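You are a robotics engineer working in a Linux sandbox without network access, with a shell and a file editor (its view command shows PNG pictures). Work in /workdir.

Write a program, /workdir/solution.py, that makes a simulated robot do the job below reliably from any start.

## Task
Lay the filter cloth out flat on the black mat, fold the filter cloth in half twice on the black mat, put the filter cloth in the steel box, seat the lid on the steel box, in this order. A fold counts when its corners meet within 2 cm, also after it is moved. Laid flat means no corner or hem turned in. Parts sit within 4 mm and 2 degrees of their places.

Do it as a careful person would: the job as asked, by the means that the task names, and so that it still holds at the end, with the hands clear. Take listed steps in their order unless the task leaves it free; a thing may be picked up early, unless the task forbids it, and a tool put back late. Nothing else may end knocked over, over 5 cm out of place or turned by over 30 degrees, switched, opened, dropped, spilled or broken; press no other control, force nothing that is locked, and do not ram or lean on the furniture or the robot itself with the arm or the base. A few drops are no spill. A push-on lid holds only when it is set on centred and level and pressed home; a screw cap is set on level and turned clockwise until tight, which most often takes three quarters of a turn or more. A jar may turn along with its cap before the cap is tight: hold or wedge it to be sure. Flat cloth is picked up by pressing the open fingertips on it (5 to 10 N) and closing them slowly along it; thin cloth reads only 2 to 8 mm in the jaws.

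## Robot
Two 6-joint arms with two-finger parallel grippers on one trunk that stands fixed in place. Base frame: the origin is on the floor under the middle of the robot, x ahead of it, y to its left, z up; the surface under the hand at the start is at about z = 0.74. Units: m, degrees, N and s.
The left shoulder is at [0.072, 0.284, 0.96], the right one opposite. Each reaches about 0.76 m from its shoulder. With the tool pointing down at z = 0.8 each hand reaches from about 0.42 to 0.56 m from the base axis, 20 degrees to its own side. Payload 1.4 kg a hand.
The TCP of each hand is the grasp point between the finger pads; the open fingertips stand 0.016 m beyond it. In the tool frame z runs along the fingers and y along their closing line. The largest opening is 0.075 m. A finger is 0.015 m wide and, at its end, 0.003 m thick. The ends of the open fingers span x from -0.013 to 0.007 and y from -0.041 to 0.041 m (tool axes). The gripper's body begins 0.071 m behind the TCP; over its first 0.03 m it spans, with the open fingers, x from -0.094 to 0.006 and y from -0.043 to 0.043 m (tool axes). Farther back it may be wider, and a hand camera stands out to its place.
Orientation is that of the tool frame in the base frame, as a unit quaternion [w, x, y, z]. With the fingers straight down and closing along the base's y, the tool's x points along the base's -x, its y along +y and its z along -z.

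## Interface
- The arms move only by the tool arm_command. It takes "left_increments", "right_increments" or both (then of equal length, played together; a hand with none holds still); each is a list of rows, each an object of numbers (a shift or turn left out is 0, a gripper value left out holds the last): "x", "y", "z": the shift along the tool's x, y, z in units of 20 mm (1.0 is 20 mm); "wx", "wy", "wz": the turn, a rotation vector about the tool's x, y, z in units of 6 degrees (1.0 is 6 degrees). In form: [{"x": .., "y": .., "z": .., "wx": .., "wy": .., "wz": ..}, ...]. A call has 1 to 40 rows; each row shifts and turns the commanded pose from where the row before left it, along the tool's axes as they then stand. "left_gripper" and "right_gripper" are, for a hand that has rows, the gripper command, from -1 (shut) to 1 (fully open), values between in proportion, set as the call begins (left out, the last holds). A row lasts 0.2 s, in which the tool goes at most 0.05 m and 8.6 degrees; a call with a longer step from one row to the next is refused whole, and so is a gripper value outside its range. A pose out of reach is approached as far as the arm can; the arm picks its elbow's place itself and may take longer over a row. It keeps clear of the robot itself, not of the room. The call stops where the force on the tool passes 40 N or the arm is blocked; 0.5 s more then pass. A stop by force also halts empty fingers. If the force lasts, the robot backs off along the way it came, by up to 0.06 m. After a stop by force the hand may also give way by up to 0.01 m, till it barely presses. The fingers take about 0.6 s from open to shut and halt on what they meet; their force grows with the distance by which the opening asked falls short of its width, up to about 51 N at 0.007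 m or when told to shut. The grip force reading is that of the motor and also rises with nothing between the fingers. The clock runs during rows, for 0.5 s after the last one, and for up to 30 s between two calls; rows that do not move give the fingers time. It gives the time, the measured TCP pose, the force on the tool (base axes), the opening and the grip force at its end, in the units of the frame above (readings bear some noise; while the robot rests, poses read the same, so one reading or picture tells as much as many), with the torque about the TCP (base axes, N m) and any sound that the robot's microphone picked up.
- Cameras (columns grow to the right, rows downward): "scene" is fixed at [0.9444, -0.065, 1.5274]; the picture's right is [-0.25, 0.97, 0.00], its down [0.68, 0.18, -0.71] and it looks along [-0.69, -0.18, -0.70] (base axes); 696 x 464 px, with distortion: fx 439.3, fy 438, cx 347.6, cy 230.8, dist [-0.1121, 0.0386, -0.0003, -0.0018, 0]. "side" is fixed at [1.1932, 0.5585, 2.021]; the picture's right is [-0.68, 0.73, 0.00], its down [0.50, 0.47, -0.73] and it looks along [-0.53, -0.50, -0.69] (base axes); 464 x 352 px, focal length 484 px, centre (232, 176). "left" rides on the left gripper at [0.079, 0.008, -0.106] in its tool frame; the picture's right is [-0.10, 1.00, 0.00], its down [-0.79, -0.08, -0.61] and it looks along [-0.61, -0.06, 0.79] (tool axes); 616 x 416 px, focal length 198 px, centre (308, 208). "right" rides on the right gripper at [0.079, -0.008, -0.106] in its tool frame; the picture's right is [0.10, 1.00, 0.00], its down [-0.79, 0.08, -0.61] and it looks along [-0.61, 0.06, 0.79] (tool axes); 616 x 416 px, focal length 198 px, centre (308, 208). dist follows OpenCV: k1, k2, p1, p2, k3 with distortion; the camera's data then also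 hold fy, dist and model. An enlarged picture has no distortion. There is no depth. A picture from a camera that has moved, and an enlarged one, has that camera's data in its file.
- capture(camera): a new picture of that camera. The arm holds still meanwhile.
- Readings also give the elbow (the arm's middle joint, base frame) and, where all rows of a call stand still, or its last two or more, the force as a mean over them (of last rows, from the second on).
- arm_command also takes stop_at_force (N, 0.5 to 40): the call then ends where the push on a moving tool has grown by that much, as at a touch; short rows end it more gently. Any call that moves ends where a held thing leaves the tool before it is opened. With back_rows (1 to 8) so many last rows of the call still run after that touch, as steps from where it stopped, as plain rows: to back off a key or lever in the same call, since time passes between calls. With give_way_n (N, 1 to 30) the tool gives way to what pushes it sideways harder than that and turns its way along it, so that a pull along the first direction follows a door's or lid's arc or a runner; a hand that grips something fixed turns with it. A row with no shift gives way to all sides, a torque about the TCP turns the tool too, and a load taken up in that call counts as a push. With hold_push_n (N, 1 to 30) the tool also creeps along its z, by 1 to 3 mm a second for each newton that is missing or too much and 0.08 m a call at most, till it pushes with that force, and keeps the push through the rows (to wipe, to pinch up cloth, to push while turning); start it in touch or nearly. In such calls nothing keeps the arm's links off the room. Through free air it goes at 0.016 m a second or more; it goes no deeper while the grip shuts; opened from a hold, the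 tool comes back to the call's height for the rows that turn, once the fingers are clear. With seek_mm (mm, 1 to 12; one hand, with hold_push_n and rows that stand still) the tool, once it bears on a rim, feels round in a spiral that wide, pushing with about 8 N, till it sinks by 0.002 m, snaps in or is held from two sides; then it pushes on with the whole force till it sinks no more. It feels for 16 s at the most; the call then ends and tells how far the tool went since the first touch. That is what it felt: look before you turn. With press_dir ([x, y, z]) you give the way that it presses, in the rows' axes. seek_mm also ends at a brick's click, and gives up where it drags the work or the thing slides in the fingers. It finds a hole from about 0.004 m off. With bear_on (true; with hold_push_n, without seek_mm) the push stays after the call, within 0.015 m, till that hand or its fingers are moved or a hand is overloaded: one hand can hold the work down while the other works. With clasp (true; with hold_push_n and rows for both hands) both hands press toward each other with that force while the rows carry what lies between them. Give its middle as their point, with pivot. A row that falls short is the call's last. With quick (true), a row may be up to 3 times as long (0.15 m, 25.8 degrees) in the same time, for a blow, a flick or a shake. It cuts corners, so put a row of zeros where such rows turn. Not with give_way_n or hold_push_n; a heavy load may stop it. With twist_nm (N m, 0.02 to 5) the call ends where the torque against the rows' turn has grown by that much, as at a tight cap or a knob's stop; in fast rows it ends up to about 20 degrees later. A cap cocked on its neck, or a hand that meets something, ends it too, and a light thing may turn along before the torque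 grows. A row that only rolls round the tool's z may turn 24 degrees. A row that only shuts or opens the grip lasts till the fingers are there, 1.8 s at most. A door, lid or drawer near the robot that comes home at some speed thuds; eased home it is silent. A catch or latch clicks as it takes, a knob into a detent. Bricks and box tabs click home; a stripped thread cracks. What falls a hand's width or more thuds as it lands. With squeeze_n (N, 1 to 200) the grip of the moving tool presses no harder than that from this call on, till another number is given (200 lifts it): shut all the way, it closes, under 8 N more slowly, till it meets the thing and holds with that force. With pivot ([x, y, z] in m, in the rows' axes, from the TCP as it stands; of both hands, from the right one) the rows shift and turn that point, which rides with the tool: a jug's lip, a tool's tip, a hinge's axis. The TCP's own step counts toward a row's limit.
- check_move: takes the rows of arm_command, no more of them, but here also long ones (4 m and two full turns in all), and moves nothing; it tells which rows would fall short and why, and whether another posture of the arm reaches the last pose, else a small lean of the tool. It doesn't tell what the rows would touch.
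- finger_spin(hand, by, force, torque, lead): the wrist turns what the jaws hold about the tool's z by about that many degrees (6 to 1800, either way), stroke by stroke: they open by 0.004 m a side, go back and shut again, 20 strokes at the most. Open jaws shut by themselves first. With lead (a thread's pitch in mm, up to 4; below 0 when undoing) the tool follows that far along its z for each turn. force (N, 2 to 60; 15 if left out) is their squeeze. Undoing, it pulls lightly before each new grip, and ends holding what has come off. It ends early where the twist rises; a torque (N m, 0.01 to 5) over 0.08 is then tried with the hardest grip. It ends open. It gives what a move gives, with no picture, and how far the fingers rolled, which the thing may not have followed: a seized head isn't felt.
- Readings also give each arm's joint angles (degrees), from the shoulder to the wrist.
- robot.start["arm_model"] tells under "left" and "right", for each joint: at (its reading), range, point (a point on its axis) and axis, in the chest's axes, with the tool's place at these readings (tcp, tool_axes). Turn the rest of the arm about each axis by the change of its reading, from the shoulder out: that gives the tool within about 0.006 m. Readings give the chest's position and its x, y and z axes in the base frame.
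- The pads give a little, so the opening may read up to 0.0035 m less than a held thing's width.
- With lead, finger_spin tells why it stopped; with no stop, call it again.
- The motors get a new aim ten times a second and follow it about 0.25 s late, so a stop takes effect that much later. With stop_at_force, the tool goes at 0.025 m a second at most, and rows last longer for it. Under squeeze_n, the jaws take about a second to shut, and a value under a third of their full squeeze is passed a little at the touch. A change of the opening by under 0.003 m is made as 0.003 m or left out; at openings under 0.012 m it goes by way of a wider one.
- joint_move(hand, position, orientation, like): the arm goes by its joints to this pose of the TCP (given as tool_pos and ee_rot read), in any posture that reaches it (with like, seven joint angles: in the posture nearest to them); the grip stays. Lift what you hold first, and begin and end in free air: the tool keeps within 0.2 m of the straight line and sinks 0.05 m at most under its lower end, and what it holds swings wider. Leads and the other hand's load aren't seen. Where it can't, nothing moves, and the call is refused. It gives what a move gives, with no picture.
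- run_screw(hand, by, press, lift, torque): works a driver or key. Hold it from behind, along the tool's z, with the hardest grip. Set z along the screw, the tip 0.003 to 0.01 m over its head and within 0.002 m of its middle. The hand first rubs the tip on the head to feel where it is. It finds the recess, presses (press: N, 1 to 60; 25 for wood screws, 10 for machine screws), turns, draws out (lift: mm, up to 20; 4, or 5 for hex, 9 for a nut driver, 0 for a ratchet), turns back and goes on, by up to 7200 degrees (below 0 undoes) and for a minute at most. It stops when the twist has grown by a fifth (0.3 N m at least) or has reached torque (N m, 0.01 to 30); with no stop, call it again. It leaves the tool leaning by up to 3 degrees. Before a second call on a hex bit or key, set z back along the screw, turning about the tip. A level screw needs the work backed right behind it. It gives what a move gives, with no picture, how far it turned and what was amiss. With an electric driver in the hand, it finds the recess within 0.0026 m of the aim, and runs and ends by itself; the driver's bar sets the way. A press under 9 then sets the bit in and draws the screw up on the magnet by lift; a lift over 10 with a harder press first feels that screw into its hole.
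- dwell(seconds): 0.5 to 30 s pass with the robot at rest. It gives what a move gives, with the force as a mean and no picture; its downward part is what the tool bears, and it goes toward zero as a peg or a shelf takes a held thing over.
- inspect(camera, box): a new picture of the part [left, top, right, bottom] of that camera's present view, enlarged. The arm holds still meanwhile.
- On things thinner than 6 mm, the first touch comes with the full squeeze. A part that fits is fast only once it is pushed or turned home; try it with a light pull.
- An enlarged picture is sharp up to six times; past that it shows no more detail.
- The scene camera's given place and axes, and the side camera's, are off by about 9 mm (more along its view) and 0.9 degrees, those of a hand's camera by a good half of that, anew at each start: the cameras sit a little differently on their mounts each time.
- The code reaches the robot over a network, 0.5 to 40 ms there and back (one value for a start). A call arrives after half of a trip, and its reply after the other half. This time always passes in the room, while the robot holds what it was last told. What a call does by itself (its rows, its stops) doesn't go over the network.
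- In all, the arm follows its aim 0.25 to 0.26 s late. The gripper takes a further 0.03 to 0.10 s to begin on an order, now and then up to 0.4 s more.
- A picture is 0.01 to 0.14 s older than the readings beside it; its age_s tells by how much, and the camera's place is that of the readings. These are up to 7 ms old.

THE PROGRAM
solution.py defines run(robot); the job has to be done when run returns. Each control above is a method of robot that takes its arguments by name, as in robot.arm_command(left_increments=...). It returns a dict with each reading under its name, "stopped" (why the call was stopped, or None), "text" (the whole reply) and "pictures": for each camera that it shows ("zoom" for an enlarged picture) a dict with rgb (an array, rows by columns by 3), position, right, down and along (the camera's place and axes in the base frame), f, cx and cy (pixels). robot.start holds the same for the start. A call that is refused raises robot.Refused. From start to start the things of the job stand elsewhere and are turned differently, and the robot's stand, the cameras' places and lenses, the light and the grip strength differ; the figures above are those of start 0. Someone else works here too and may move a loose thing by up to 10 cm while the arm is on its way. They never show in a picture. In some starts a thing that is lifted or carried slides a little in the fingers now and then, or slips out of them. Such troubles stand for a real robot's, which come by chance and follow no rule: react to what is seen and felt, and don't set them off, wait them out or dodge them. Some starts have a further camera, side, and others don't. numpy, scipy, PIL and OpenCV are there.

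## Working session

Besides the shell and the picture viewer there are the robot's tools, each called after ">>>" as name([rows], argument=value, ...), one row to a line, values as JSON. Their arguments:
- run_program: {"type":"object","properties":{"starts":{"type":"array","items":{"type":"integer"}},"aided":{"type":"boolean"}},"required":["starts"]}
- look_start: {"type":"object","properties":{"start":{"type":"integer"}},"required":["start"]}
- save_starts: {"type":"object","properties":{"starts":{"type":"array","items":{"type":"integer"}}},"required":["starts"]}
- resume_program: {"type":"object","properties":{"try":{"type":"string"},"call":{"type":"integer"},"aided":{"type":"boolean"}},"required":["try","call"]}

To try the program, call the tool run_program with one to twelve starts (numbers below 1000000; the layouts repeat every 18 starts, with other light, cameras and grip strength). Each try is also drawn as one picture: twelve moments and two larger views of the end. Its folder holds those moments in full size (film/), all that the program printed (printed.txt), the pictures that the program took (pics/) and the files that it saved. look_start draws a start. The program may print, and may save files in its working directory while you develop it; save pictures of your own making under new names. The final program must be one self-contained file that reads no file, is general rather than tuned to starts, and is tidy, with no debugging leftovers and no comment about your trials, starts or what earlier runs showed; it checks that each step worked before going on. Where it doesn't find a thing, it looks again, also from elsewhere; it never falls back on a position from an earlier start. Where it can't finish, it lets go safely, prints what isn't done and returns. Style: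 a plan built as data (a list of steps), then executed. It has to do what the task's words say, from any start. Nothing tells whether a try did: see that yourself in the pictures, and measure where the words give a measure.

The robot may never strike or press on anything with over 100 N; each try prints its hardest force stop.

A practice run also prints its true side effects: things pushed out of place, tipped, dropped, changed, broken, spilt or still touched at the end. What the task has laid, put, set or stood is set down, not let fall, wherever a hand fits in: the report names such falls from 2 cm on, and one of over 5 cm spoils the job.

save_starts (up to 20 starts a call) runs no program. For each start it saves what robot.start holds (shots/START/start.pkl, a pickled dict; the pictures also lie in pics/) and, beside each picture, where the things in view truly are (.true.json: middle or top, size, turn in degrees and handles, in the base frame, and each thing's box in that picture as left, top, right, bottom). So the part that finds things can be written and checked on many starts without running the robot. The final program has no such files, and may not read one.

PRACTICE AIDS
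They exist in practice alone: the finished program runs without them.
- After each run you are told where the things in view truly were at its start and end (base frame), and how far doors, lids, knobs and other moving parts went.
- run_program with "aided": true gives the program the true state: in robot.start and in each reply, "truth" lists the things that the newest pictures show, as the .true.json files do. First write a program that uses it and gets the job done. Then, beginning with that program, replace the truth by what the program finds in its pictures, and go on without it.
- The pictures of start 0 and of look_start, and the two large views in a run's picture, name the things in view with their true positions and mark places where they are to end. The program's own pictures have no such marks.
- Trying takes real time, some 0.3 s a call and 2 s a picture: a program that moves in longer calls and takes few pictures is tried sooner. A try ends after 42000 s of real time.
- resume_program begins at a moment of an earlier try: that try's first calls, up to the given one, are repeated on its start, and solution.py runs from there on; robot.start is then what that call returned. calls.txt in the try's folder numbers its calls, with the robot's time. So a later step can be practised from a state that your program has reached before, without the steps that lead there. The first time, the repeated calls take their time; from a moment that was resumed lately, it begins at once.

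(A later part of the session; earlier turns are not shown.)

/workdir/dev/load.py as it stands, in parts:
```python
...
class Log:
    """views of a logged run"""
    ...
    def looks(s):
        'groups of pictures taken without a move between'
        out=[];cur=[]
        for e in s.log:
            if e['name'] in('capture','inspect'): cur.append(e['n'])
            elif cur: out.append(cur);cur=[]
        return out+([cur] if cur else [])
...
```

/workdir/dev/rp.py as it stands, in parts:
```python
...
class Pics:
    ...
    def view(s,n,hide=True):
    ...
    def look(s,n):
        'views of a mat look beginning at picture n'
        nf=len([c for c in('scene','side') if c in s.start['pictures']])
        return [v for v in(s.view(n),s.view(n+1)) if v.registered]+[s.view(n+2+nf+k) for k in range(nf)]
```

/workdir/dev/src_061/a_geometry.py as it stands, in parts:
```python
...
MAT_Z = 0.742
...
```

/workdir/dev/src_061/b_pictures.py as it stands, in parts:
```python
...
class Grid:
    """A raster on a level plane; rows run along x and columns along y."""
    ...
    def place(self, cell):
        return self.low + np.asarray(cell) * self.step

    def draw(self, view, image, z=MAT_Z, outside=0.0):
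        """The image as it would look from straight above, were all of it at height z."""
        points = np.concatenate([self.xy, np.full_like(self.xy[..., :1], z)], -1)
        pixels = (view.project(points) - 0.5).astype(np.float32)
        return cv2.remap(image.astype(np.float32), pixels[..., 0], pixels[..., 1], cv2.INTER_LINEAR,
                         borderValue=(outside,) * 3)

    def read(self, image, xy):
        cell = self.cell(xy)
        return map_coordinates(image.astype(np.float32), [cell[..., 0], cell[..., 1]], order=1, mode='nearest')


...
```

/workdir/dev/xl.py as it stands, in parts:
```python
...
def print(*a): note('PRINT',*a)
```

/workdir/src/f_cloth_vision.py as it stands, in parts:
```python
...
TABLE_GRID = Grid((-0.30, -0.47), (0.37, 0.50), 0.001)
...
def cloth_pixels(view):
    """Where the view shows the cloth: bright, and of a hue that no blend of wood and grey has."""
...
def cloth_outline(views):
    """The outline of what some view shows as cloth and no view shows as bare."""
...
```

View /workdir/dev/t.png

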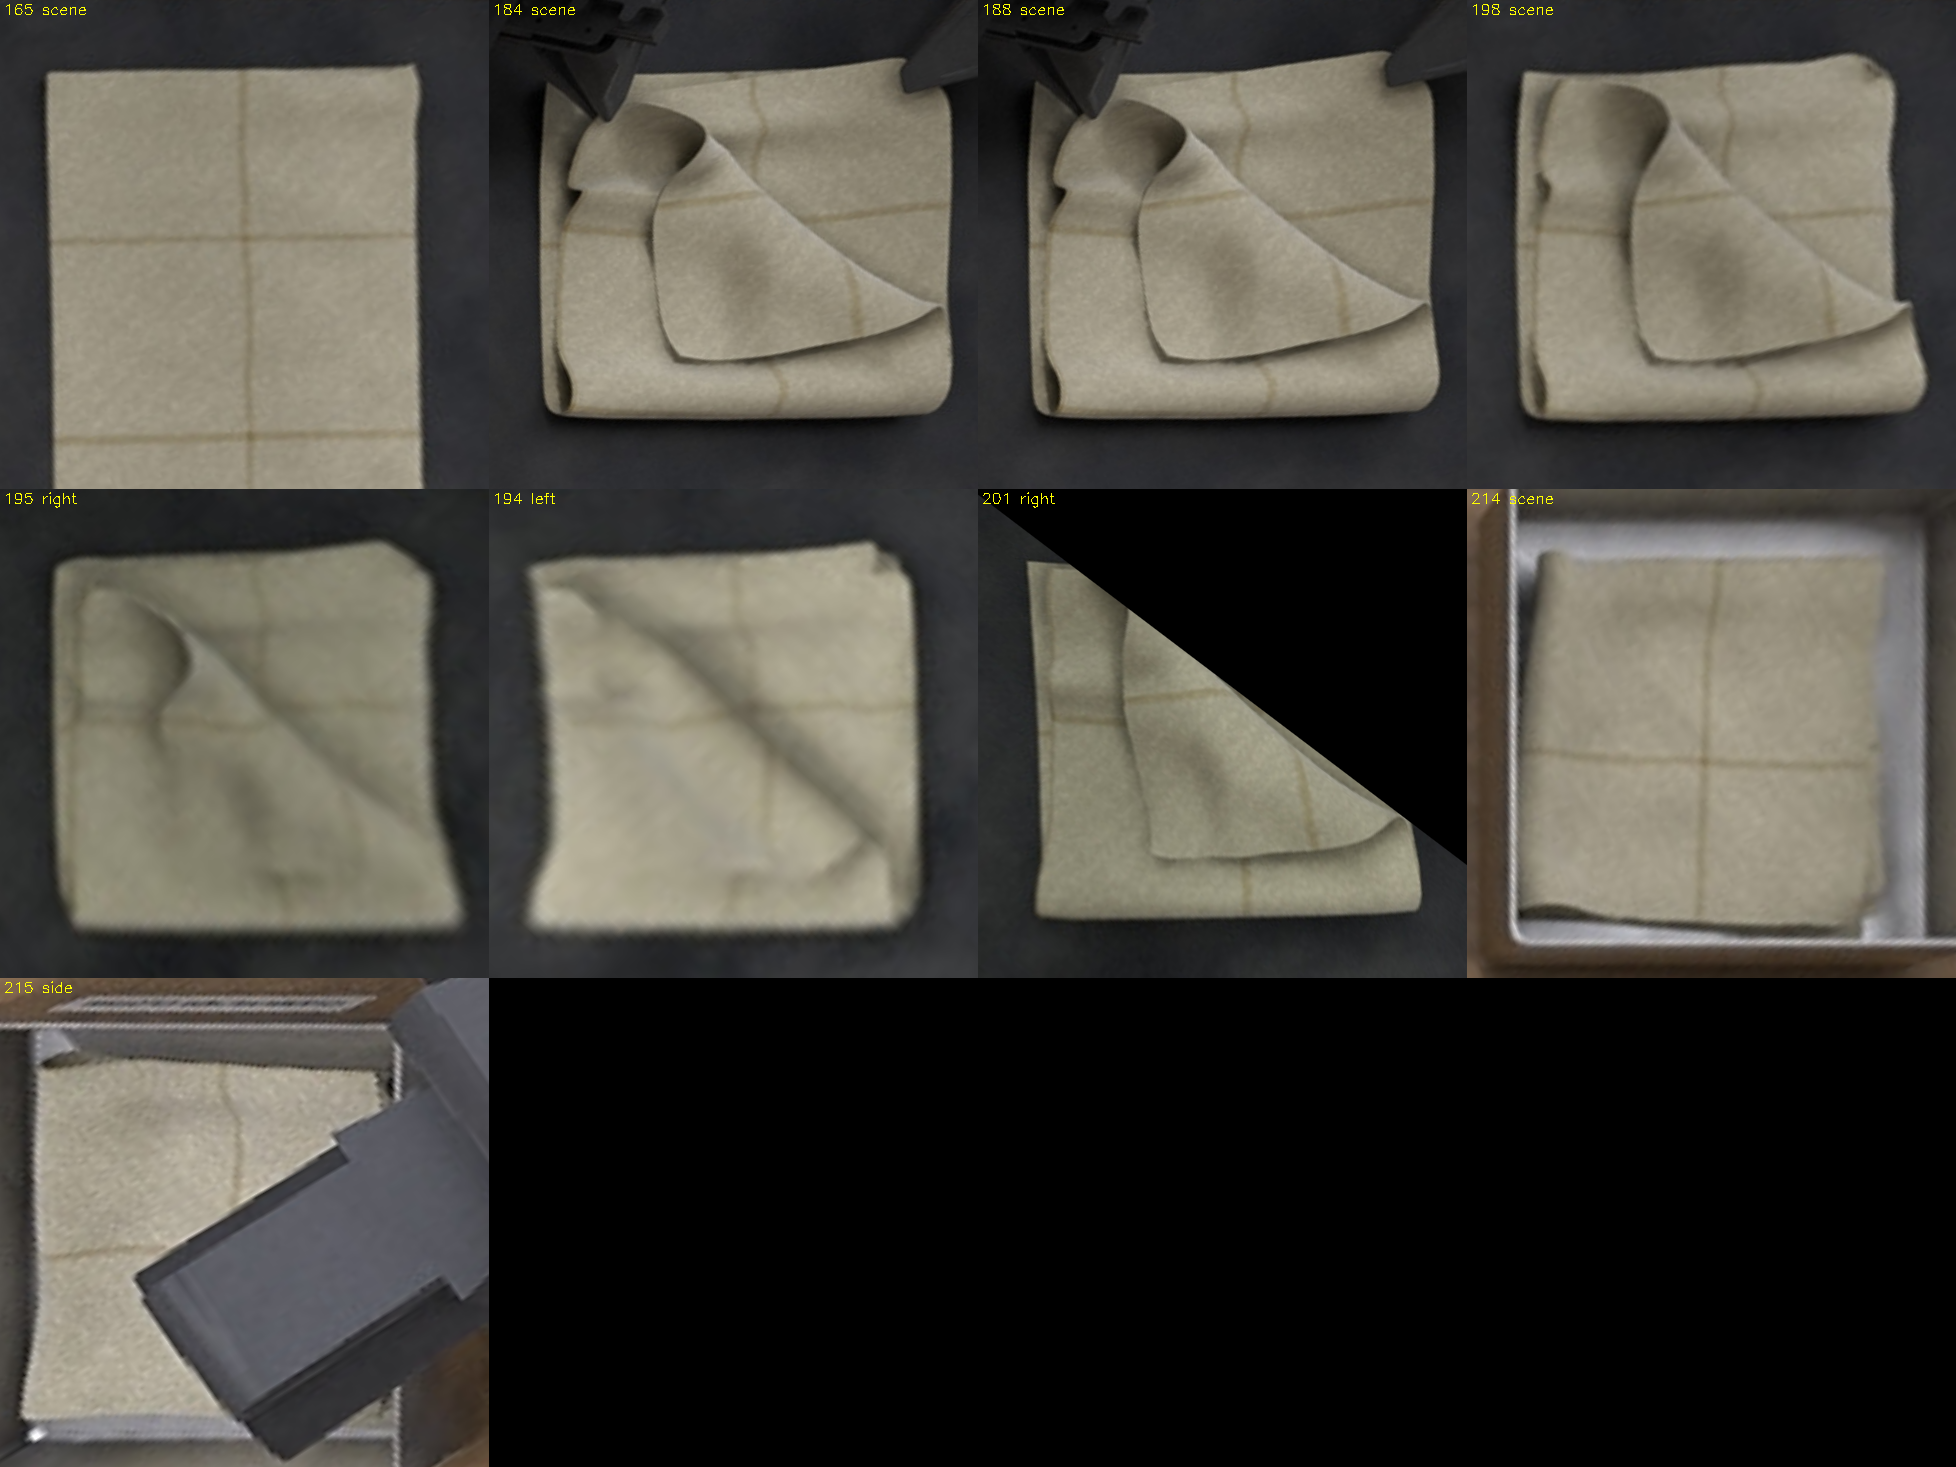

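```bash
cd /workdir; cat > dev/an190.py <<'E'
# collect top views of twice-folded cloths
exec(open('/workdir/dev/rp.py').read())
import re as _re
out=[]
def grab(tag,V):
    o=cloth_outline(V)
    if not len(o.points) or not .018<o.area<.032: return
    g=Grid(o.middle-.1,o.middle+.1,.001); z=MAT_Z+.008
    out.append(dict(tag=tag,mask=TABLE_GRID.read(o.mask,g.xy)>.5,sides=sorted(cv2.minAreaRect(np.float32(o.points))[1]),area=o.area,
      slopes=[(o.middle-v.place[:2])/(v.place[2]-MAT_Z) for v in V],
      views=[(v.camera,g.draw(v,v.rgb,z).astype(np.uint8),g.draw(v,v.logs[...,0],z).astype(np.float16),g.draw(v,~v.hidden,z)>.9,g.draw(v,cloth_pixels(v),z)>.5) for v in V]))
k0=int(sys.argv[1])
if k0==0:
    for k,n in [(248,557),(249,348),(250,512),(251,515),(253,253),(255,374),(256,303),(257,419),(258,342),(259,340),(258,855)]:
        grab(f'{k}:{n}',Pics(f'061_start{k}').look(n))
for run in sorted(glob.glob('/workdir/runs/05[3-6]_start*'))[k0::2]:
    if not os.path.exists(run+'/notes.txt'): continue
    N=open(run+'/notes.txt').read().split('\n'); ns=[]; on=False
    for l in N:
        if '#### ' in l: on='half again' in l
        if on and '== area' in l: ns.append(int(l[1:].split()[0])); on=False
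    if not ns: continue
    G=Log(os.path.basename(run))
    for n in ns:
        L=next(l for l in G.looks() if n in l); L=[m for m in L if m<=n]
        hs=[m for m in L if G.by[m]['name']=='capture'][-2:]; fs=[m for m in L if G.by[m]['name']=='inspect']; fs=fs[len(fs)//2:]
        grab(f'{run[-3:]}:{n}',[v for v in map(G.view,hs) if v.registered]+[G.view(m) for m in fs])
pickle.dump(out,open(f'/workdir/dev/f2top{k0}.pkl','wb')); print(len(out))
E
(timeout 570 python3 dev/an190.py 0 & timeout 570 python3 dev/an190.py 1; wait)
```

```text
21
35
```

```bash
cd /workdir; ls; ls dev | tail -80; cat src/y_job.py; cat src/z_run.py
```

```text
dev
pics
runs
shots
solution.py
src
start0
src_029
src_030
src_032
src_033
src_034
src_035
src_036
src_037
src_038
src_039
src_040
src_041
src_048
src_053
src_054
src_055
src_055b
src_056
src_061
src_corner_folds
src_hang_f2
t.png
t1.png
t2.png
tile.py
tips.pkl
tk.py
tk2.py
tow.pkl
tow.py
tr.py
track.pkl
vis0.py
x1.py
x10.py
x11.py
x12.py
x13.py
x14.py
x15.py
x16.py
x17.py
x18.py
x19.py
x2.py
x20.py
x21.py
x22.py
x23.py
x24.py
x25.py
x26.py
x27.py
x28.py
x29.py
x3.py
x30.py
x31.py
x32.py
x33.py
x34.py
x35.py
x36.py
x37.py
x38.py
x39.py
x39h.py
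x4.py
x5.py
x6.py
x7.py
x8.py
x9.py
xc.py
xh.py
xk.py
xl.py
xp.py
xs.py
xt.py


# ---------------------------------------------------------------- the job

TIME_LIMIT, TIME_PER_STEP = 700, 40
HEAP_FOCUS, MAT_FOCUS, STEEL_FOCUS = np.array([-0.06, 0.2]), np.array([-0.02, 0.04]), np.array([0.05, -0.3])
VANTAGES = np.array([[0.0, -0.12], [0.05, -0.3], [0.2, -0.2], [-0.1, -0.35]])


class Job:
    """The robot, and the things as they were last seen."""

    def __init__(self, rig):
        self.rig, self.site, self.tries = rig, choose_site(rig), Counter()
        self.cloth = self.tips = self.box = self.berth = self.lid = self.carried = None
        self.views, self.shunned, self.mended = [], [], []
        self.lays = self.misses = self.setbacks = self.hem_side = 0
        self.shovelled = self.box_in_sight = False
        self.vantages = cycle(VANTAGES)

    def track(self, views):
        """Follow the lid and the box in these views, search for them where they have moved, and keep clear of them."""
        lid, box = self.lid, self.box
        self.lid = lid = lid and lid.half and fit_lid(views, lid) or find_lid(views, box) or lid
        if lid and lid.height < BOX_RIM:
            seen = find_box(views, lid, box)
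            self.box = box = seen or box
            self.box_in_sight = seen is not None
        if lid and box:
            self.rig.obstacles.update(box=Square(box.middle, box.yaw, BOX_HALF + 0.0015, BOX_RIM),
                                      lid=Square(lid.middle, lid.yaw, LID_HALF, lid.height),
                                      knob=Square(lid.middle, 0.0, KNOB_RADIUS, lid.height + KNOB_TOP))
            stage_things(self)

    def look(self, focus):
        """Stand back, and see the things with all cameras, closely round the focus."""
        rig = self.rig
        rig.travel({hand: watch_pose(hand, focus) for hand in rig.hands})
        hands = [view for view in map(rig.look, HANDS) if view.registered]
        steel = rig.fixed_views([at(STEEL_FOCUS)], 0.28)
        self.views = hands + (steel if focus is STEEL_FOCUS else rig.fixed_views([at(focus)], 0.25))
        self.cloth, self.tips = cloth_outline(self.views), None
        stage(f'area {self.cloth.area:.4f}')
        self.track(steel + hands)


def steel_found(job):
    return job.box is not None and job.lid is not None


def find_steel(job):
    """Look closely for the box and the lid, each time from elsewhere."""
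    rig, place = job.rig, next(job.vantages)
    rig.travel({hand: watch_pose(hand, place) for hand in rig.hands})
    job.track(rig.close_views(rig.hands, [at(STEEL_FOCUS)], 0.28))


Step = namedtuple('Step', 'name act check focus tries needs_last')
PLAN = (
    Step('find the box and the lid', find_steel, steel_found, HEAP_FOCUS, 5, False),
    Step('make room for the cloth', park_lid, lid_aside, HEAP_FOCUS, 6, False),
    Step('spread the cloth out', spread_cloth, lies_open, MAT_FOCUS, 40, False),
    Step('lay its corners flat', flatten_tips, lies_flat, MAT_FOCUS, 24, True),
    Step('turn the cloth the right way', turn_over, lies_ready, MAT_FOCUS, 8, True),
    Step('fold the cloth in half', fold_once, folded_once, MAT_FOCUS, 10, True),
    Step('fold the cloth in half again', fold_again, folded_twice, MAT_FOCUS, 12, True),
    Step('put the cloth in the box', box_cloth, boxed, STEEL_FOCUS, 10, True),
    Step('seat the lid on the box', seat_lid, seated, STEEL_FOCUS, 8, False),
)


def free_hands(job):
    """Set down whatever the hands still hold."""
    rig, carried, job.carried = job.rig, job.carried, None
    for _ in range(3):
        if carried and carried.hand.opening == 0 and carried.held():
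            with suppress(Failed):
                carried.set_down(rig, parking_place(job))
    if carried and carried.hand.opening == 0:
        leave_knob(rig)
    put_down(rig)


def execute(job, plan):
    """Try each step until its check holds, going back where earlier work has come undone; the steps left."""
    done = 0
    while done < len(plan):
        step = plan[done]
        if step.check(job):
            done += 1
        elif step.needs_last and not plan[done - 1].check(job):
            done -= 1
        elif job.tries[step.act] >= step.tries or job.rig.time > TIME_LIMIT + TIME_PER_STEP * done:
            break
        else:
            job.tries[step.act] += 1
            note('####', step.name, job.tries[step.act])
            focus = step.focus
            try:
                step.act(job)
            except (Failed, job.rig.robot.Refused) as trouble:
                print(f'{step.name}: {trouble}')
                job.setbacks += 3 if isinstance(trouble, Spoilt) else 1
                focus = MAT_FOCUS if step.needs_last else focus
            free_hands(job)
            job.look(focus)
    return plan[done:]


def run(robot):
    left = PLAN
    try:
        rig = Rig(robot, start_survey(robot))
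        learn_arms(rig)
        left = execute(Job(rig), PLAN)
    except (Failed, robot.Refused) as trouble:
        print(trouble)
    print('Not done: ' + '; '.join(step.name for step in left) if left else 'Done.')
```

```bash
cd /workdir; cat src/h_cloth_steps.py
```

```text
# ---------------------------------------------------------------- spreading

LAYING = ((0.3, 0.295, 85, -35), (0.2, 0.19, 70, -5), (0.11, 0.09, 45, 20), (0.05, 0.035, 20, 40), (0, 0.014, 0, 50))
STRAIGHTENING = ((0.008, 0.035, 20), (0.045, 0.075, 40), (0.09, 0.085, 40), (0.048, 0.072, 40), (0.016, 0.036, 40),
                 (0.007, 0.022, 40))
MOST_MENDS = 2
SHOVELLING = ((0.03, 0.04, -30), (0.03, 0.004, -30), (-0.03, 0.004, -30), (-0.04, 0.03, -30))


class Site:
    """Where the cloth is to lie: its middle, and the way that leads from its near hem to its far one."""

    def __init__(self, middle, ahead):
        self.middle, self.ahead, self.left = np.array(middle), direction(ahead), left_of(direction(ahead))

    def xy(self, ahead, left=0.0):
        return self.middle + ahead * self.ahead + left * self.left


def choose_site(rig):
    between = (rig.left.foot + rig.right.foot)[:2] / 2
    near, rightmost = (between[0] + 0.245, 0.012) if between[0] > -0.45 else (-0.205, 0.025)
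    site = Site((near + CLOTH_SIDE / 2, np.clip(between[1], rightmost, 0.03)), 0.0)
    for hand in rig.hands:
        corner = at(site.xy(-CLOTH_SIDE / 2, side_of(hand) * CLOTH_SIDE / 2), 0.014)
        poses = (hand.joints(corner, grip_axes(hand.outward(corner), tilt)) for tilt in rad([0, 20, 40]))
        if not any(hand.can_take(q, 0.01) for q in poses):
            raise Failed(f'the {hand.name} hand cannot get at its side of the mat')
    return site


class Hold:
    """A corner in the jaws, and how the hand must turn to lay the cloth ahead of it on the site."""

    def __init__(self, scoop, toward, site):
        self.scoop, self.hand, self.hem = scoop, scoop.hand, scoop.hem(toward)
        self.yaw = heading(toward) - self.hem + wrap(heading(-side_of(self.hand) * site.left) - heading(toward))
        self.flips = direction(heading(scoop.bisector) + self.yaw) @ site.ahead < 0

    def joints(self, tip, share, steep, bend, guess):
        """For the cloth turned so far to the site, falling away ahead so steeply and bent so at the fingertips."""
        over, bend = (np.pi - steep, -bend) if self.flips else (steep, bend)
        yaw = share * self.yaw
        return self.hand.reach(tip, self.scoop.carrying(self.hem, yaw, over, bend), guess,
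                               np.r_[direction(self.hem + yaw), 0])

    def strain(self, site):
        """How far the wrist would fall short of keeping the hem untwisted."""
        lying = self.scoop.facing + self.yaw - self.flips * side_of(self.hand) * np.pi / 2
        hanging = lying + side_of(self.hand) * np.pi / 4
        rolls = [facing - self.hand.outward(site.xy(ahead, side_of(self.hand) * 0.14))
                 for facing, ahead in ((hanging, 0.2), (lying, -0.15))]
        return sum((max(abs(roll) - rad(112), 0) / rad(60)) ** 2 for roll in rolls)


def best_pair(job, corners, limit):
    """The cheapest scoops of two corners, by the left hand and the right, that keep the arms apart."""
    def cost(hold):
        return hold.scoop.cost + min(hold.strain(job.site), 2.5) + 2 * (nearly_open and not hold.flips)

    nearly_open = job.cloth.area > 0.7 * CLOTH_SIDE ** 2
    choices = [[(cost(Hold(s, other.xy - corner.xy, job.site)), s) for s in scoop_options(hand, corner)]
               for hand, corner, other in zip(job.rig.hands, corners, corners[::-1])]
    pairs = sorted(((a + b, s, t) for a, s in choices[0] for b, t in choices[1]), key=lambda pair: pair[0])
    return next(((cost, [s, t]) for cost, s, t in pairs if cost < limit and gap_between(s.balls, t.balls) > 0.03),
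                (np.inf, None))


def shunning(corner, shunned):
    return sum(cost for xy, cost in shunned if norm(corner.xy - xy) < 0.03)


def choose_hem(job):
    """Scoops for the two pointed places of the outline that most likely span a whole hem."""
    def corner_cost(corner):
        return min(corner.doubt, 12) / 4 + min(corner.blunt / 0.012, 1) + shunning(corner, job.shunned)

    outline = job.cloth
    pairs = [(corner_cost(a) + corner_cost(b) + abs(norm(a.xy - b.xy) - CLOTH_SIDE + 0.01) / 0.04
              + min(outline.bulge(a.xy, b.xy) / 0.03, 2), a, b)
             for a, b in permutations(outline.corners, 2)
             if norm(a.xy - b.xy) > 0.18 and unit(a.xy - b.xy) @ job.site.left > -0.35]
    best = (np.inf, None)
    for cost, *corners in sorted(pairs, key=lambda pair: pair[0]):
        extra, scoops = best_pair(job, corners, 2 * (best[0] - cost)) if cost < best[0] else (0, None)
        if scoops:
            best = (cost + extra / 2, scoops)
    note('hem cost', float(best[0]))
    return best[1]


def choose_corner(rig, outline, shunned):
    """A scoop, by the left hand if it can, of the place of the outline that is most likely a corner."""
    options = [(min(corner.doubt, 30) / 3 + scoop.cost + 4 * (hand is rig.right) + 2 * shunning(corner, shunned), scoop)
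               for corner in outline.corners for hand in rig.hands for scoop in scoop_options(hand, corner)[:1]]
    return [min(options, key=lambda option: option[0])[1]] if options else None


def trail_out(rig, site, hand):
    """Hang the cloth by one corner and trail it over the mat, which brings its other corners out."""
    side = side_of(hand)
    start, end = site.xy(0.14, 0.02 - 0.17 * side), site.xy(-0.11, 0.03 + 0.16 * side)
    facing = hand.outward(site.middle)
    rise = [upright(hand, at((hand.tip[:2] + start) / 2, 0.28)), upright(hand, at(start, 0.46), facing)]
    fall = [upright(hand, at(start + share * (end - start), height), facing)
            for share, height in ((0.14, 0.39), (0.8, 0.09), (1, 0.012))]
    if rig.line({hand: rise}, speed=0.25) and rig.line({hand: fall}, speed=0.18):
        let_go(rig, [hand], 0.03)


def hang_and_lay(rig, site, scoops):
    """Lift the cloth by two places, draw it taut, and lay it out toward the robot; how the hands hold it."""
    left, right = rig.hands
    holds = [Hold(s, t.xy - s.xy, site) for s, t in (scoops, scoops[::-1])]
    middle, across = (left.tip + right.tip)[:2] / 2, (left.tip - right.tip)[:2]
    swing, span = wrap(heading(site.left) - heading(across)), norm(across)
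    front = max(0.01 - CLOTH_SIDE / 2, 0.033 - MAT_HALF[0] - site.middle @ site.ahead)
    top = site.xy(front + 0.34)

    def lead(stops, **options):
        routes = {hand: [hand.q] for hand in rig.hands}
        for xy, width, height, share, steep, bend in stops:
            way = direction(heading(across) + share * swing)
            for hold in holds:
                tip = at(xy + side_of(hold.hand) * width / 2 * way, height)
                routes[hold.hand].append(hold.joints(tip, share, steep(hold), bend(hold), routes[hold.hand][-1]))
        if not rig.line({hand: route[1:] for hand, route in routes.items()}, **options):
            raise Failed('a corner was lost on the way')

    def rising(share):
        return (lambda hold: np.pi / 2 * (2 - share if hold.flips else share),
                lambda hold: (1 - share) * np.pi / 2 * (-1 if hold.flips else 1) - share * rad(45))

    def fixed(steep, bend):
        return lambda hold: rad(steep), lambda hold: rad(bend)

    lead([(middle + share ** 2 * (top - middle), max(0.96 * span, share * 0.2), 0.02 + 0.32 * share ** 0.7, share,
           *rising(share ** 0.6)) for share in (0.1, 0.25, 0.5, 0.75, 1)], speed=0.22)
    for _ in range(8):
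        span = norm(left.tip - right.tip)
        lead([(top, span + 0.03, 0.34, 1, *rising(1))], speed=0.05)
        if norm(left.tip - right.tip) < span + 0.018:
            break
    span = norm(left.tip - right.tip)
    note('taut', float(span), 'flips', [h.flips for h in holds], [round(np.degrees(h.yaw)) for h in holds])
    aside = np.array([max(-0.13 - site.xy(front)[0], 0.02), 0.035]) * (span > CLOTH_SIDE + 0.035)
    lead([(site.xy(front + ahead) + aside * (1 - ahead / 0.3), span + 0.008, height, 1, *fixed(steep, bend))
          for ahead, height, steep, bend in LAYING], speed=0.16)
    stage('laid', scoops)
    return holds


def flaw(outline, site):
    """How far the outline is from the whole square lying on the mat; under 1, no hem is turned in."""
    if outline.area < 0.8 * CLOTH_SIDE ** 2:
        return np.inf
    quad = outline.quad(site.ahead)
    sides = [(a.xy, b.xy, 0.028 + 1.3 * max(a.blunt, b.blunt)) for a, b in zip(quad, quad[1:] + quad[:1])]
    note('quad', 'sides', np.array([norm(a - b) for a, b, _ in sides]), 'bulge', np.array([outline.bulge(*side) for side in sides]), 'blunt', np.array([c.blunt for c in quad]), 'angle', [round(np.degrees(c.angle)) for c in quad])
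    return max([(1 - outline.area / CLOTH_SIDE ** 2) / 0.04]
               + [max(c.blunt / 0.042, (np.abs(c.xy) - MAT_HALF).max() / 0.02) for c in quad]
               + [max((CLOTH_SIDE - norm(a - b)) / 0.016, outline.bulge(a, b, skip) / 0.012) for a, b, skip in sides])


def missing_tip(job, corner):
    """How much of the corner's tip is missing, judged by how wide it ends in enlarged pictures."""
    rig, spot, missing = job.rig, [at(corner.xy + 0.025 * corner.inward)], []
    for view in [rig.zoom(view, spot, 0.065) for view in job.views if view.camera in HANDS] + rig.fixed_views(spot, 0.065):
        points = cloth_outline([view]).points - corner.xy
        points = points[norm(points, axis=1) < 0.035]
        if len(points) > 30:
            depth, aside = points @ corner.inward, points @ left_of(corner.inward)
            missing.append(np.mean([np.ptp(aside[depth < depth.min() + cut]) / 2 - cut for cut in (0.002, 0.004, 0.006)]))
    stage_tip(job, corner, missing)
    return np.median(missing) if missing and corner.blunt < 0.016 else corner.blunt


def mends(job, corner):
    return sum(norm(corner.xy - xy) < 0.06 for xy in job.mended)


def turned_tips(job):
    """The corners of the open cloth whose tips stand up or are turned in, the near ones first."""
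    if job.tips is None:
        quad = job.cloth.quad(job.site.ahead)
        missing = [missing_tip(job, corner) for corner in quad]
        short = [max(part, corner.blunt - 0.005) for corner, part in zip(quad, missing)]
        slack = 0.0007 * job.tries[flatten_tips]
        job.tips = [quad[k] for k in (0, 3, 1, 2)
                    if missing[k] > 0.0072 + slack or k in (0, 3) and not mends(job, quad[k]) and short[k] > 0.0052 + slack]
    return job.tips


def lies_open(job):
    return flaw(job.cloth, job.site) < min(0.8 + 0.05 * job.tries[spread_cloth], 1.3)


def lies_flat(job):
    return lies_open(job) and not turned_tips(job)


def lay_by(job, scoops):
    """Take the cloth by these two places and lay it out; whether it could be taken."""
    rig, site = job.rig, job.site
    if not take(rig, scoops, 0.035):
        return False
    doubled = [hold for hold in hang_and_lay(rig, site, scoops) if hold.hand.width > DOUBLED]
    job.mended, job.shovelled = MOST_MENDS * [hold.hand.tip[:2] for hold in doubled if not hold.flips], False
    job.shunned = [(hand.tip[:2], 1.0) for hand in rig.hands]
    let_go(rig, rig.hands)
    return True


def spread_cloth(job):
    """One round of spreading: lay the cloth out by a hem or, where none shows, trail it out by a corner."""
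    rig, site, outline = job.rig, job.site, job.cloth
    if not len(outline.points):
        raise Failed('the cloth is not in view')
    heap = outline.area < 0.035 and np.ptp(outline.points, axis=0).max() < 0.27 or outline.middle[1] > 0.2
    stuck = job.lays >= 3 and outline.area < 0.9 * CLOTH_SIDE ** 2
    scoops = not heap and not stuck and choose_hem(job) or choose_corner(rig, outline, job.shunned)
    if not scoops or job.misses >= 3:
        hand, job.shunned, job.lays, job.misses = pinch_anywhere(rig, outline), [], 0, 0
        return hand and trail_out(rig, site, hand)
    if len(scoops) == 2 and lay_by(job, scoops):
        job.lays, job.misses = job.lays + 1, 0
    elif len(scoops) == 1 and take(rig, scoops, 0.035):
        trail_out(rig, site, scoops[0].hand)
        job.shunned, job.lays, job.misses = [], 0, 0
    else:
        job.shunned, job.misses = job.shunned + [(scoop.xy, 3.0) for scoop in scoops], job.misses + 1


def straighten_tip(job, corner):
    """Scoop up a tip that is turned up and in, let the cloth's weight bend it back, and lay it down again."""
    rig = job.rig
    options = [scoop for hand in rig.hands for scoop in scoop_options(hand, corner, kind=TipScoop)]
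    scoop = min(options, key=lambda scoop: scoop.cost, default=None)
    job.mended.append(corner.xy)
    if not scoop or not take(rig, [scoop], 0.025):
        raise Failed('the tip cannot be taken')
    doubled = scoop.hand.width > DOUBLED
    rig.line({scoop.hand: scoop.lifting(STRAIGHTENING)}, speed=0.12)
    stage('mended', [scoop])
    let_go(rig, [scoop.hand])
    if doubled and not job.shovelled:
        job.shovelled = True
        stage_snap('before shovel', scoop.hand)
        rig.line({scoop.hand: scoop.lifting(SHOVELLING)}, speed=0.07, openings={scoop.hand: 0.0})


def turn_over(job):
    """Lay the open cloth out anew by its far corners."""
    scoops = best_pair(job, job.cloth.quad(job.site.ahead)[1:3], np.inf)[1] or choose_hem(job)
    if not scoops or not lay_by(job, scoops):
        raise Failed('the cloth cannot be turned over')


def flatten_tips(job):
    """Straighten a near tip; one that is far or tucked under is got at by turning the cloth over."""
    for corner in turned_tips(job):
        near = (corner.xy - job.cloth.middle) @ job.site.ahead < 0
        if near and mends(job, corner) < MOST_MENDS:
            return straighten_tip(job, corner)
    return turn_over(job)


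# ---------------------------------------------------------------- folding

End = namedtuple('End', 'xy inward')
HANG_HEIGHT = 0.178
SAGGING = np.array([1, 1.06])
TRAILING = ((0.255, 0.164, -5, 45), (0.23, 0.148, -5, 42), (0.175, 0.135, -5, 40), (0.12, 0.113, -5, 40),
            (0.072, 0.08, -5, 45), (0.025, 0.03, 0, 48), (0, 0.012, 0, 50))


def line_ends(job, along):
    """The two ends of the printed line that halves the cloth and runs about that way, the one behind first."""
    along, middle = job.cloth.squared(along), cv2.minAreaRect(np.float32(job.cloth.points))[0]
    half = np.ptp(job.cloth.points @ along) / 2
    places = [printed_line(job.views, middle - half * way, way, (0.02, 0.06), LAYER, 0.025) for way in (along, -along)]
    if any(xy is None for xy in places):
        raise Failed('the line to fold on does not show')
    along = unit(places[1] - places[0])
    return [End(job.cloth.crossing(xy, along), way) for xy, way in zip(places, (along, -along))]


def line_pinch(hand, end, ahead, *tilts):
    """A pinch of this end of the line, the fingers pointing ahead by the first of these tilts that will do; or None."""
    options = (pinch for tilt in tilts for pinch in scoop_options(hand, end, 1, (tilt,), (0,), LinePinch))
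    return next((pinch for pinch in options if direction(pinch.facing) @ ahead > 0), None)


def lead_line(rig, grips, way, stops, speed):
    """Lead the pinches through stops that give each its place, its height and how far it points against the way."""
    routes = {grip.hand: [grip.hand.q] for grip in grips}
    for stop in stops:
        for grip, (xy, height, trailing) in zip(grips, stop):
            axes = tipped(way, rad(trailing)) @ about_z(wrap(heading(way) - heading(grip.inward), np.pi)) @ grip.axes
            routes[grip.hand].append(grip.hand.reach(at(xy, height), axes, routes[grip.hand][-1], np.r_[left_of(way), 0]))
    went = rig.line({hand: route[1:] for hand, route in routes.items()}, speed)
    if not went and len(stops) > 1 or min(hand.width for hand in routes) < HOLDING:
        raise Failed('the cloth was lost on the way')


def folding_place(job):
    """Where the middle of the cloth is to lie once folded: ahead between the arms, and clear of the box."""
    site, between = job.site, (job.rig.left.foot + job.rig.right.foot)[:2] / 2
    clear = np.clip(0.333 - (between - job.box.middle) @ site.left, 0, 0.05)
    return site.xy(-0.003, (between - site.middle) @ site.left + clear)


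def line_grips(job):
    """The side that the cloth is best laid down toward, and the near and the far pinch for that."""
    rig, ahead, place = job.rig, job.site.ahead, folding_place(job)
    near_end, far_end = line_ends(job, ahead)
    plans = []
    for hand in rig.hands:
        grips = [line_pinch(rig.other(hand), near_end, ahead, 6, -4), line_pinch(hand, far_end, ahead, 36)]
        cost = norm(far_end.xy - hand.foot[:2]) + 2 * norm(place - hand.foot[:2]) - 10 * limp_side(job, side_of(hand))
        plans += [(cost, side_of(hand), grips)] if all(grips) else []
    if not plans:
        raise Failed('the line is out of reach')
    return min(plans, key=lambda plan: plan[0])[1:]


def limp_side(job, side):
    """Whether the near corner on this side lies on the limp diagonal, whose tips are the easier to get under."""
    return side * sum(twill(view, job.cloth, job.site.ahead) for view in job.views if view.camera not in HANDS) <= 0


def lies_ready(job):
    """Whether the cloth lies flat, its line in reach, and so that the first fold can bring a limp corner lowest."""
    with suppress(Failed):
        return lies_flat(job) and (limp_side(job, line_grips(job)[0]) or job.tries[turn_over] >= 2)
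    return False


def draw_even(rig, hand, place):
    """Draw the top layer toward the fold here, as it comes to lie too far out where the fingers stood upright."""
    for stroke in scoop_options(hand, place, 2, (0,), (0,), Stroke)[:1]:
        rig.travel({hand: stroke.pose(0.04)})
        stage_stroke(stroke)
        touch_down(rig, [stroke])
        stroke.draw(rig, 0.007)


def fold_once(job):
    """Lift the cloth by its middle line, so that both halves hang from it, and lay them down on one side."""
    rig, ahead, (side, (near, far)) = job.rig, job.site.ahead, line_grips(job)
    grips, way, job.hem_side, job.setbacks = [near, far], side * job.site.left, -side, 0
    note('  limp', limp_side(job, 1), stage_limpness(job) > 0, 'hem', job.hem_side, 'plans', 1)
    if not take(rig, [far], 0.015):
        raise Failed('the line cannot be taken')
    lead_line(rig, [far], way, [[(far.pinch, 0.02, 40)]], 0.1)
    if not take(rig, [near], 0.015):
        raise Failed('the line cannot be taken')
    start = np.array([near.pinch, far.pinch])
    end = folding_place(job) + CLOTH_SIDE / 4 * way
    halves = np.outer([-0.5, 0.5], ahead)
    top = end - TRAILING[0][0] * way + norm(start[1] - start[0]) * halves
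    lead_line(rig, grips, way, [zip(start + share * (top - start), rise * HANG_HEIGHT * SAGGING, (-12, 42))
                                for share, rise in ((0.05, 0.4), (0.25, 0.8), (0.5, 1), (0.9, 1))], 0.16)
    lead_line(rig, grips, way, [zip(top + 0.02 * halves, TRAILING[0][1] * SAGGING, TRAILING[0][2:])], 0.05)
    span = (far.hand.tip - near.hand.tip)[:2] @ ahead + 0.004
    note('  span', np.array([norm(start[1] - start[0]), span]))
    stage('hanging', grips, 0.17)
    lead_line(rig, grips, way, [zip(end - back * way + span * halves, height * SAGGING, trailing)
                                for back, height, *trailing in TRAILING[1:]], 0.12)
    stage('laid', grips, 0.17)
    spot = near.hand.tip[:2] + 0.02 * ahead - 0.045 * way
    let_go(rig, rig.hands)
    draw_even(rig, near.hand, End(spot, way))


FOLD_INSETS = {True: np.array([0.013, 0.0135]), False: np.array([0.019, 0.0235])}
FOLD_GAUGES = {True: (0.04, 0.0063), False: (0.115, 0.0073)}
TOWING_ALLOWANCE = {1: 0.0045, -1: 0.0065}
FLAP_LINE_INSET = 0.0615
FOLD_ARC = ((0.045, 0.075), (0.12, 0.21), (0.3, 0.35), (0.5, 0.39), (0.68, 0.33), (0.83, 0.2), (0.95, 0.06), (1, 0))


def fold_route(scoop, other, end, arc=FOLD_ARC):
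    """Joint angles that carry a scooped corner over to this place, and how badly the arm manages that."""
    hand, hem = scoop.hand, scoop.hem(other.xy - scoop.xy)
    along = direction(hem)
    start = scoop.pinch - 0.004 * scoop.inward
    route, strain = [scoop.q], 0.0
    for share, rise in arc:
        tip = at(start + share * (end - start), 0.015 + rise * norm(end - start))
        over = np.pi - 2 * np.arctan2(rise, share)
        relief = turn([0, scoop.tilt * (0.35 * np.sin(over) + 0.3 * over / np.pi), 0])
        axes = scoop.carrying(hem, 0, over, np.pi / 2 - over * 135 / 180) @ relief
        route.append(hand.reach(tip, axes, route[-1], np.r_[along, 0]))
        place, actual = hand.pose(route[-1])
        strain = max(strain, norm(place - tip) / 0.002 + norm((axes.T - actual.T) @ np.r_[along, 0]) / 0.3)
    return route[1:], strain + norm(turn_vector(axes.T @ actual)) / rad(30)


def plan_fold(rig, corners, goals):
    """The scoops, by the left hand and the right, that best carry the corners onto the goals; or None."""
    choices = []
    for hand, corner, other, goal in zip(rig.hands, corners, corners[::-1], goals):
        choices.append([])
        for scoop in scoop_options(hand, corner, 2, (0, 24), (0,)) or scoop_options(hand, corner, 2):
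            route, strain = fold_route(scoop, other, goal, FOLD_ARC[1::2])
            stops = np.array([scoop.pose(HOVER), scoop.q] + route)
            between = interp1d(range(len(stops)), stops, axis=0)(np.linspace(0, len(stops) - 1, 2 * len(stops) - 1))
            choices[-1].append((scoop.cost + strain, scoop, [hand.balls(q) for q in between]))
    plans = [(a + b + max(0.03 - min(map(gap_between, left_balls, right_balls)), 0) / 0.005, [s, t])
             for a, s, left_balls in choices[0] for b, t, right_balls in choices[1]]
    return min(plans, key=lambda plan: plan[0], default=(np.inf, None))[1]


def folded_corners(job):
    """The corners of the folded cloth, near-left, far-left, far-right and near-right, with the ways into them."""
    ahead = job.cloth.squared(job.site.ahead)
    return [End(corner.xy, -unit(a * ahead + b * left_of(ahead)))
            for corner, (a, b) in zip(job.cloth.quad(ahead), QUADRANTS)]


def fold_excess(job, folded, corner, ahead, hand):
    """How much too far ahead the fold lies on this hand's side, given that towing lets the flap slip back; or None."""
    inset, short = FOLD_GAUGES[side_of(hand) == job.hem_side]
    short += TOWING_ALLOWANCE[job.hem_side]
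    near = corner - inset * job.hem_side * left_of(ahead)
    middle = (job.cloth.crossing(near, ahead) + job.cloth.crossing(near + CLOTH_SIDE * ahead, ahead)) / 2
    excess = (folded.crossing(middle, ahead) - middle) @ ahead + short if len(folded.points) else np.inf
    return excess if -0.016 < excess < 0.027 else None


def draw_flap_home(job, corner, ahead):
    """Draw the flap, laid a little short, on until the fold halves the cloth and the printed lines are in line."""
    rig, outward = job.rig, job.hem_side * left_of(ahead)
    for first in (True, False):
        views = rig.fixed_views([at(corner + 0.08 * (ahead - outward))], 0.15)
        excess = [fold_excess(job, cloth_outline(views), corner, ahead, hand) for hand in rig.hands]
        pulls = np.clip([0.01 * first if part is None else 1.6 * part for part in excess], 0, 0.025)
        line = printed_line(views, corner + 0.04 * ahead - 0.066 * outward, ahead, (0, 0.08), 0.008, 0.016)
        off = 0.0 if line is None or not first else (line - corner) @ outward + FLAP_LINE_INSET
        aside = -np.clip(off, -0.008, 0.008) * (abs(off) > 0.004)
        stage_flap(job, corner, ahead, excess, line, pulls, aside)
        if pulls.max() < 0.003 and not aside:
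            break
        poses = [hand.pose(hand.goal) for hand in rig.hands]
        rig.line({hand: [hand.reach(tip + np.r_[aside * outward - pull * ahead, 0], axes, hand.goal)]
                  for hand, (tip, axes), pull in zip(rig.hands, poses, pulls)}, speed=0.03)
        rig.settle(rig.hands)


def fold_again(job):
    """Scoop up the two far corners and carry them over onto the near ones."""
    rig, ahead = job.rig, job.cloth.squared(job.site.ahead)
    near_left, far_left, far_right, near_right = folded_corners(job)
    goals = [corner.xy + FOLD_INSETS[side == job.hem_side] @ [ahead, -side * left_of(ahead)]
             for corner, side in ((near_left, 1), (near_right, -1))]
    scoops = plan_fold(rig, (far_left, far_right), goals)
    note('fold plan', *goals)
    if not scoops:
        raise Failed('the corners are out of reach')
    loose = scoops[job.hem_side < 0]
    loose.thinnest = DOUBLED
    if not take(rig, scoops, 0.02):
        raise Failed('the corners cannot be taken')
    routes = {s.hand: fold_route(s, t, goal)[0] for s, t, goal in zip(scoops, scoops[::-1], goals)}
    lifted = rig.line({hand: route[:2] for hand, route in routes.items()}, speed=0.12)
    if not lifted or left_behind(rig, loose, 0.13):
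        lay_back(rig, scoops)
        raise Spoilt('a layer was left behind')
    if not rig.line({hand: route[2:] for hand, route in routes.items()}, speed=0.12):
        raise Spoilt('a corner was lost on the way')
    rig.settle(rig.hands)
    draw_flap_home(job, (near_left if job.hem_side > 0 else near_right).xy, ahead)
    stage_flap(job, (near_left if job.hem_side > 0 else near_right).xy, ahead)
    let_go(rig, rig.hands)


def has_shape(outline, short, long):
    """Whether the outline fills a rectangle with these sides; a flap that is off makes it wider or leaves it gaps."""
    if not len(outline.points):
        return False
    sides = sorted(cv2.minAreaRect(np.float32(outline.points))[1])
    note('shape', np.array(sides), 'fill', outline.area / (short * long))
    return sides[0] < short + 0.012 and sides[1] < 1.04 * long + 0.009 and outline.area > 0.84 * short * long


def on_mat(outline):
    return (np.abs(outline.middle) < MAT_HALF).all()


def folded_once(job):
    return job.setbacks < 3 and has_shape(job.cloth, CLOTH_SIDE / 2, CLOTH_SIDE) and on_mat(job.cloth)


def folded_twice(job):
    return job.setbacks < 3 and has_shape(job.cloth, CLOTH_SIDE / 2, CLOTH_SIDE / 2) and on_mat(job.cloth)
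```

```bash
cd /workdir; cat src/i_box.py
```

```text
# ---------------------------------------------------------------- into the box

TOW_LENGTH = 0.15
TOW_STEER = rad(60)
TOW_END = np.array([0.105, 0.003])
TOW_LOW, TOW_HIGH = 0.035, 0.105


def towing(xy, lie, box, way):
    """The stops of a towed corner that bring the cloth round, like a trailer, and in along this diagonal of the box."""
    stops, across = [], left_of(way)
    end = box.middle + TOW_END @ [way, across]
    while (along := (xy - end) @ way) < 0 and len(stops) < 240:
        off, tail = abs((xy - end) @ across), (xy - TOW_LENGTH * direction(lie) - end) @ across
        ahead = min(along + 0.06, 0.01 if off < 0.064 else -0.2 - off / 2)
        target = end + ahead * way - 0.55 * tail * np.clip(-(along + 0.06) / 0.1, 0, 1) * across
        steer = np.clip(wrap(heading(target - xy) - lie), -TOW_STEER, TOW_STEER)
        xy, lie = xy + 0.005 * direction(lie + steer), lie + np.sin(steer) * 0.005 / TOW_LENGTH
        height = min(np.interp(box.outside(xy), [0.05, 0.14], [TOW_HIGH, TOW_LOW]),
                     np.interp(along, [-0.19, -0.1, 0], [TOW_HIGH, 0.05, 0.012]))
        stops.append((at(xy, height), lie + 0.3 * steer))
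    return stops[::-10][::-1]


def box_cloth(job):
    """Take the folded cloth by its closed corner, and tow it over the mat and the rim into the box."""
    if not job.box_in_sight:
        find_steel(job)
    if not job.box_in_sight:
        raise Failed('the box is not to be seen')
    rig, box, hand = job.rig, job.box, job.rig.right
    corner = folded_corners(job)[2 if job.hem_side > 0 else 1]
    options = scoop_options(hand, corner, 1, (0,), (0,), Straddle)
    grip = next((grip for grip in options if direction(grip.facing) @ corner.inward < 0), None)
    if not grip or not take(rig, [grip], 0.02):
        raise Failed('the folded cloth cannot be taken')
    way = heading(-job.site.ahead - job.site.left)
    route, job.berth = [hand.q], box
    for tip, facing in towing(grip.pinch, grip.facing, box, direction(way + wrap(box.yaw + np.pi / 4 - way, np.pi / 2))):
        roll = np.clip(wrap(facing - hand.outward(tip)), -rad(108), rad(108))
        route.append(hand.reach(tip, grip_axes(hand.outward(tip) + roll), route[-1]))
        note('  stop', tip - [0, 0, MAT_Z], f'facing {np.degrees(facing):.0f} roll {np.degrees(route[-1][5]):.0f} tilt {np.degrees(np.arccos(min(1,-hand.pose(route[-1])[1][2,2]))):.0f} short {norm(hand.pose(route[-1])[0]-tip)*1e3:.0f}')
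    if not rig.line({hand: route[1:]}, speed=0.12) or hand.width < HOLDING:
        raise Spoilt('the cloth was lost on the way')
    stage_tow(-1, grip)
    let_go(rig, [hand], 0.02)


def rumpled(view, box):
    """The area of sharp shadows on the cloth round the box's middle, as far as the view shows it over the rim."""
    xy = box.middle + Grid((-0.055, -0.055), (0.055, 0.055), 0.001).xy @ about_z(-box.yaw)[:2, :2]
    pixels = view.project(np.dstack([xy, np.full(xy.shape[:2], MAT_Z + 0.01)]))
    shown = (view.inside(pixels) & (view.sample(np.uint8(cloth_pixels(view) & ~view.hidden), pixels) > 0)
             & (box.outside(view.on_plane(pixels, MAT_Z + BOX_RIM + 0.005)) < -0.008))
    shown = cv2.erode(cv2.morphologyEx(np.uint8(shown), cv2.MORPH_CLOSE, disc(5)), disc(6)) > 0
    light = cv2.GaussianBlur(view.sample(view.logs[..., 0], pixels), (0, 0), 1)
    return (shown & (cv2.morphologyEx(light, cv2.MORPH_GRADIENT, disc(3)) > 0.12)).sum() * 0.001 ** 2


def boxed(job):
    """Whether the box has stayed put, and the cloth shows smooth in its opening and nowhere outside it."""
    if not job.berth or norm(job.box.middle - job.berth.middle) > 0.02:
        return False
    grid = Grid(job.box.middle - 0.2, job.box.middle + 0.2, 0.002)
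    beyond = job.box.outside(grid.xy)
    shown = [grid.draw(view, cloth_pixels(view) & ~view.hidden, MAT_Z + BOX_RIM) > 0.5 for view in job.views]
    inside, outside = ([(cloth & part).sum() * grid.step ** 2 for cloth in shown] for part in (beyond < 0, beyond > 0.005))
    note('boxed', np.array(inside) * 10, np.array(outside) * 10)
    creases = sum(rumpled(view, job.box) for view in job.views if view.camera == 'right')
    note('creases', round(creases * 1e6))
    return max(inside) > 0.008 and min(sorted(outside)[-2:]) < 0.0004 and creases < 0.0003
```

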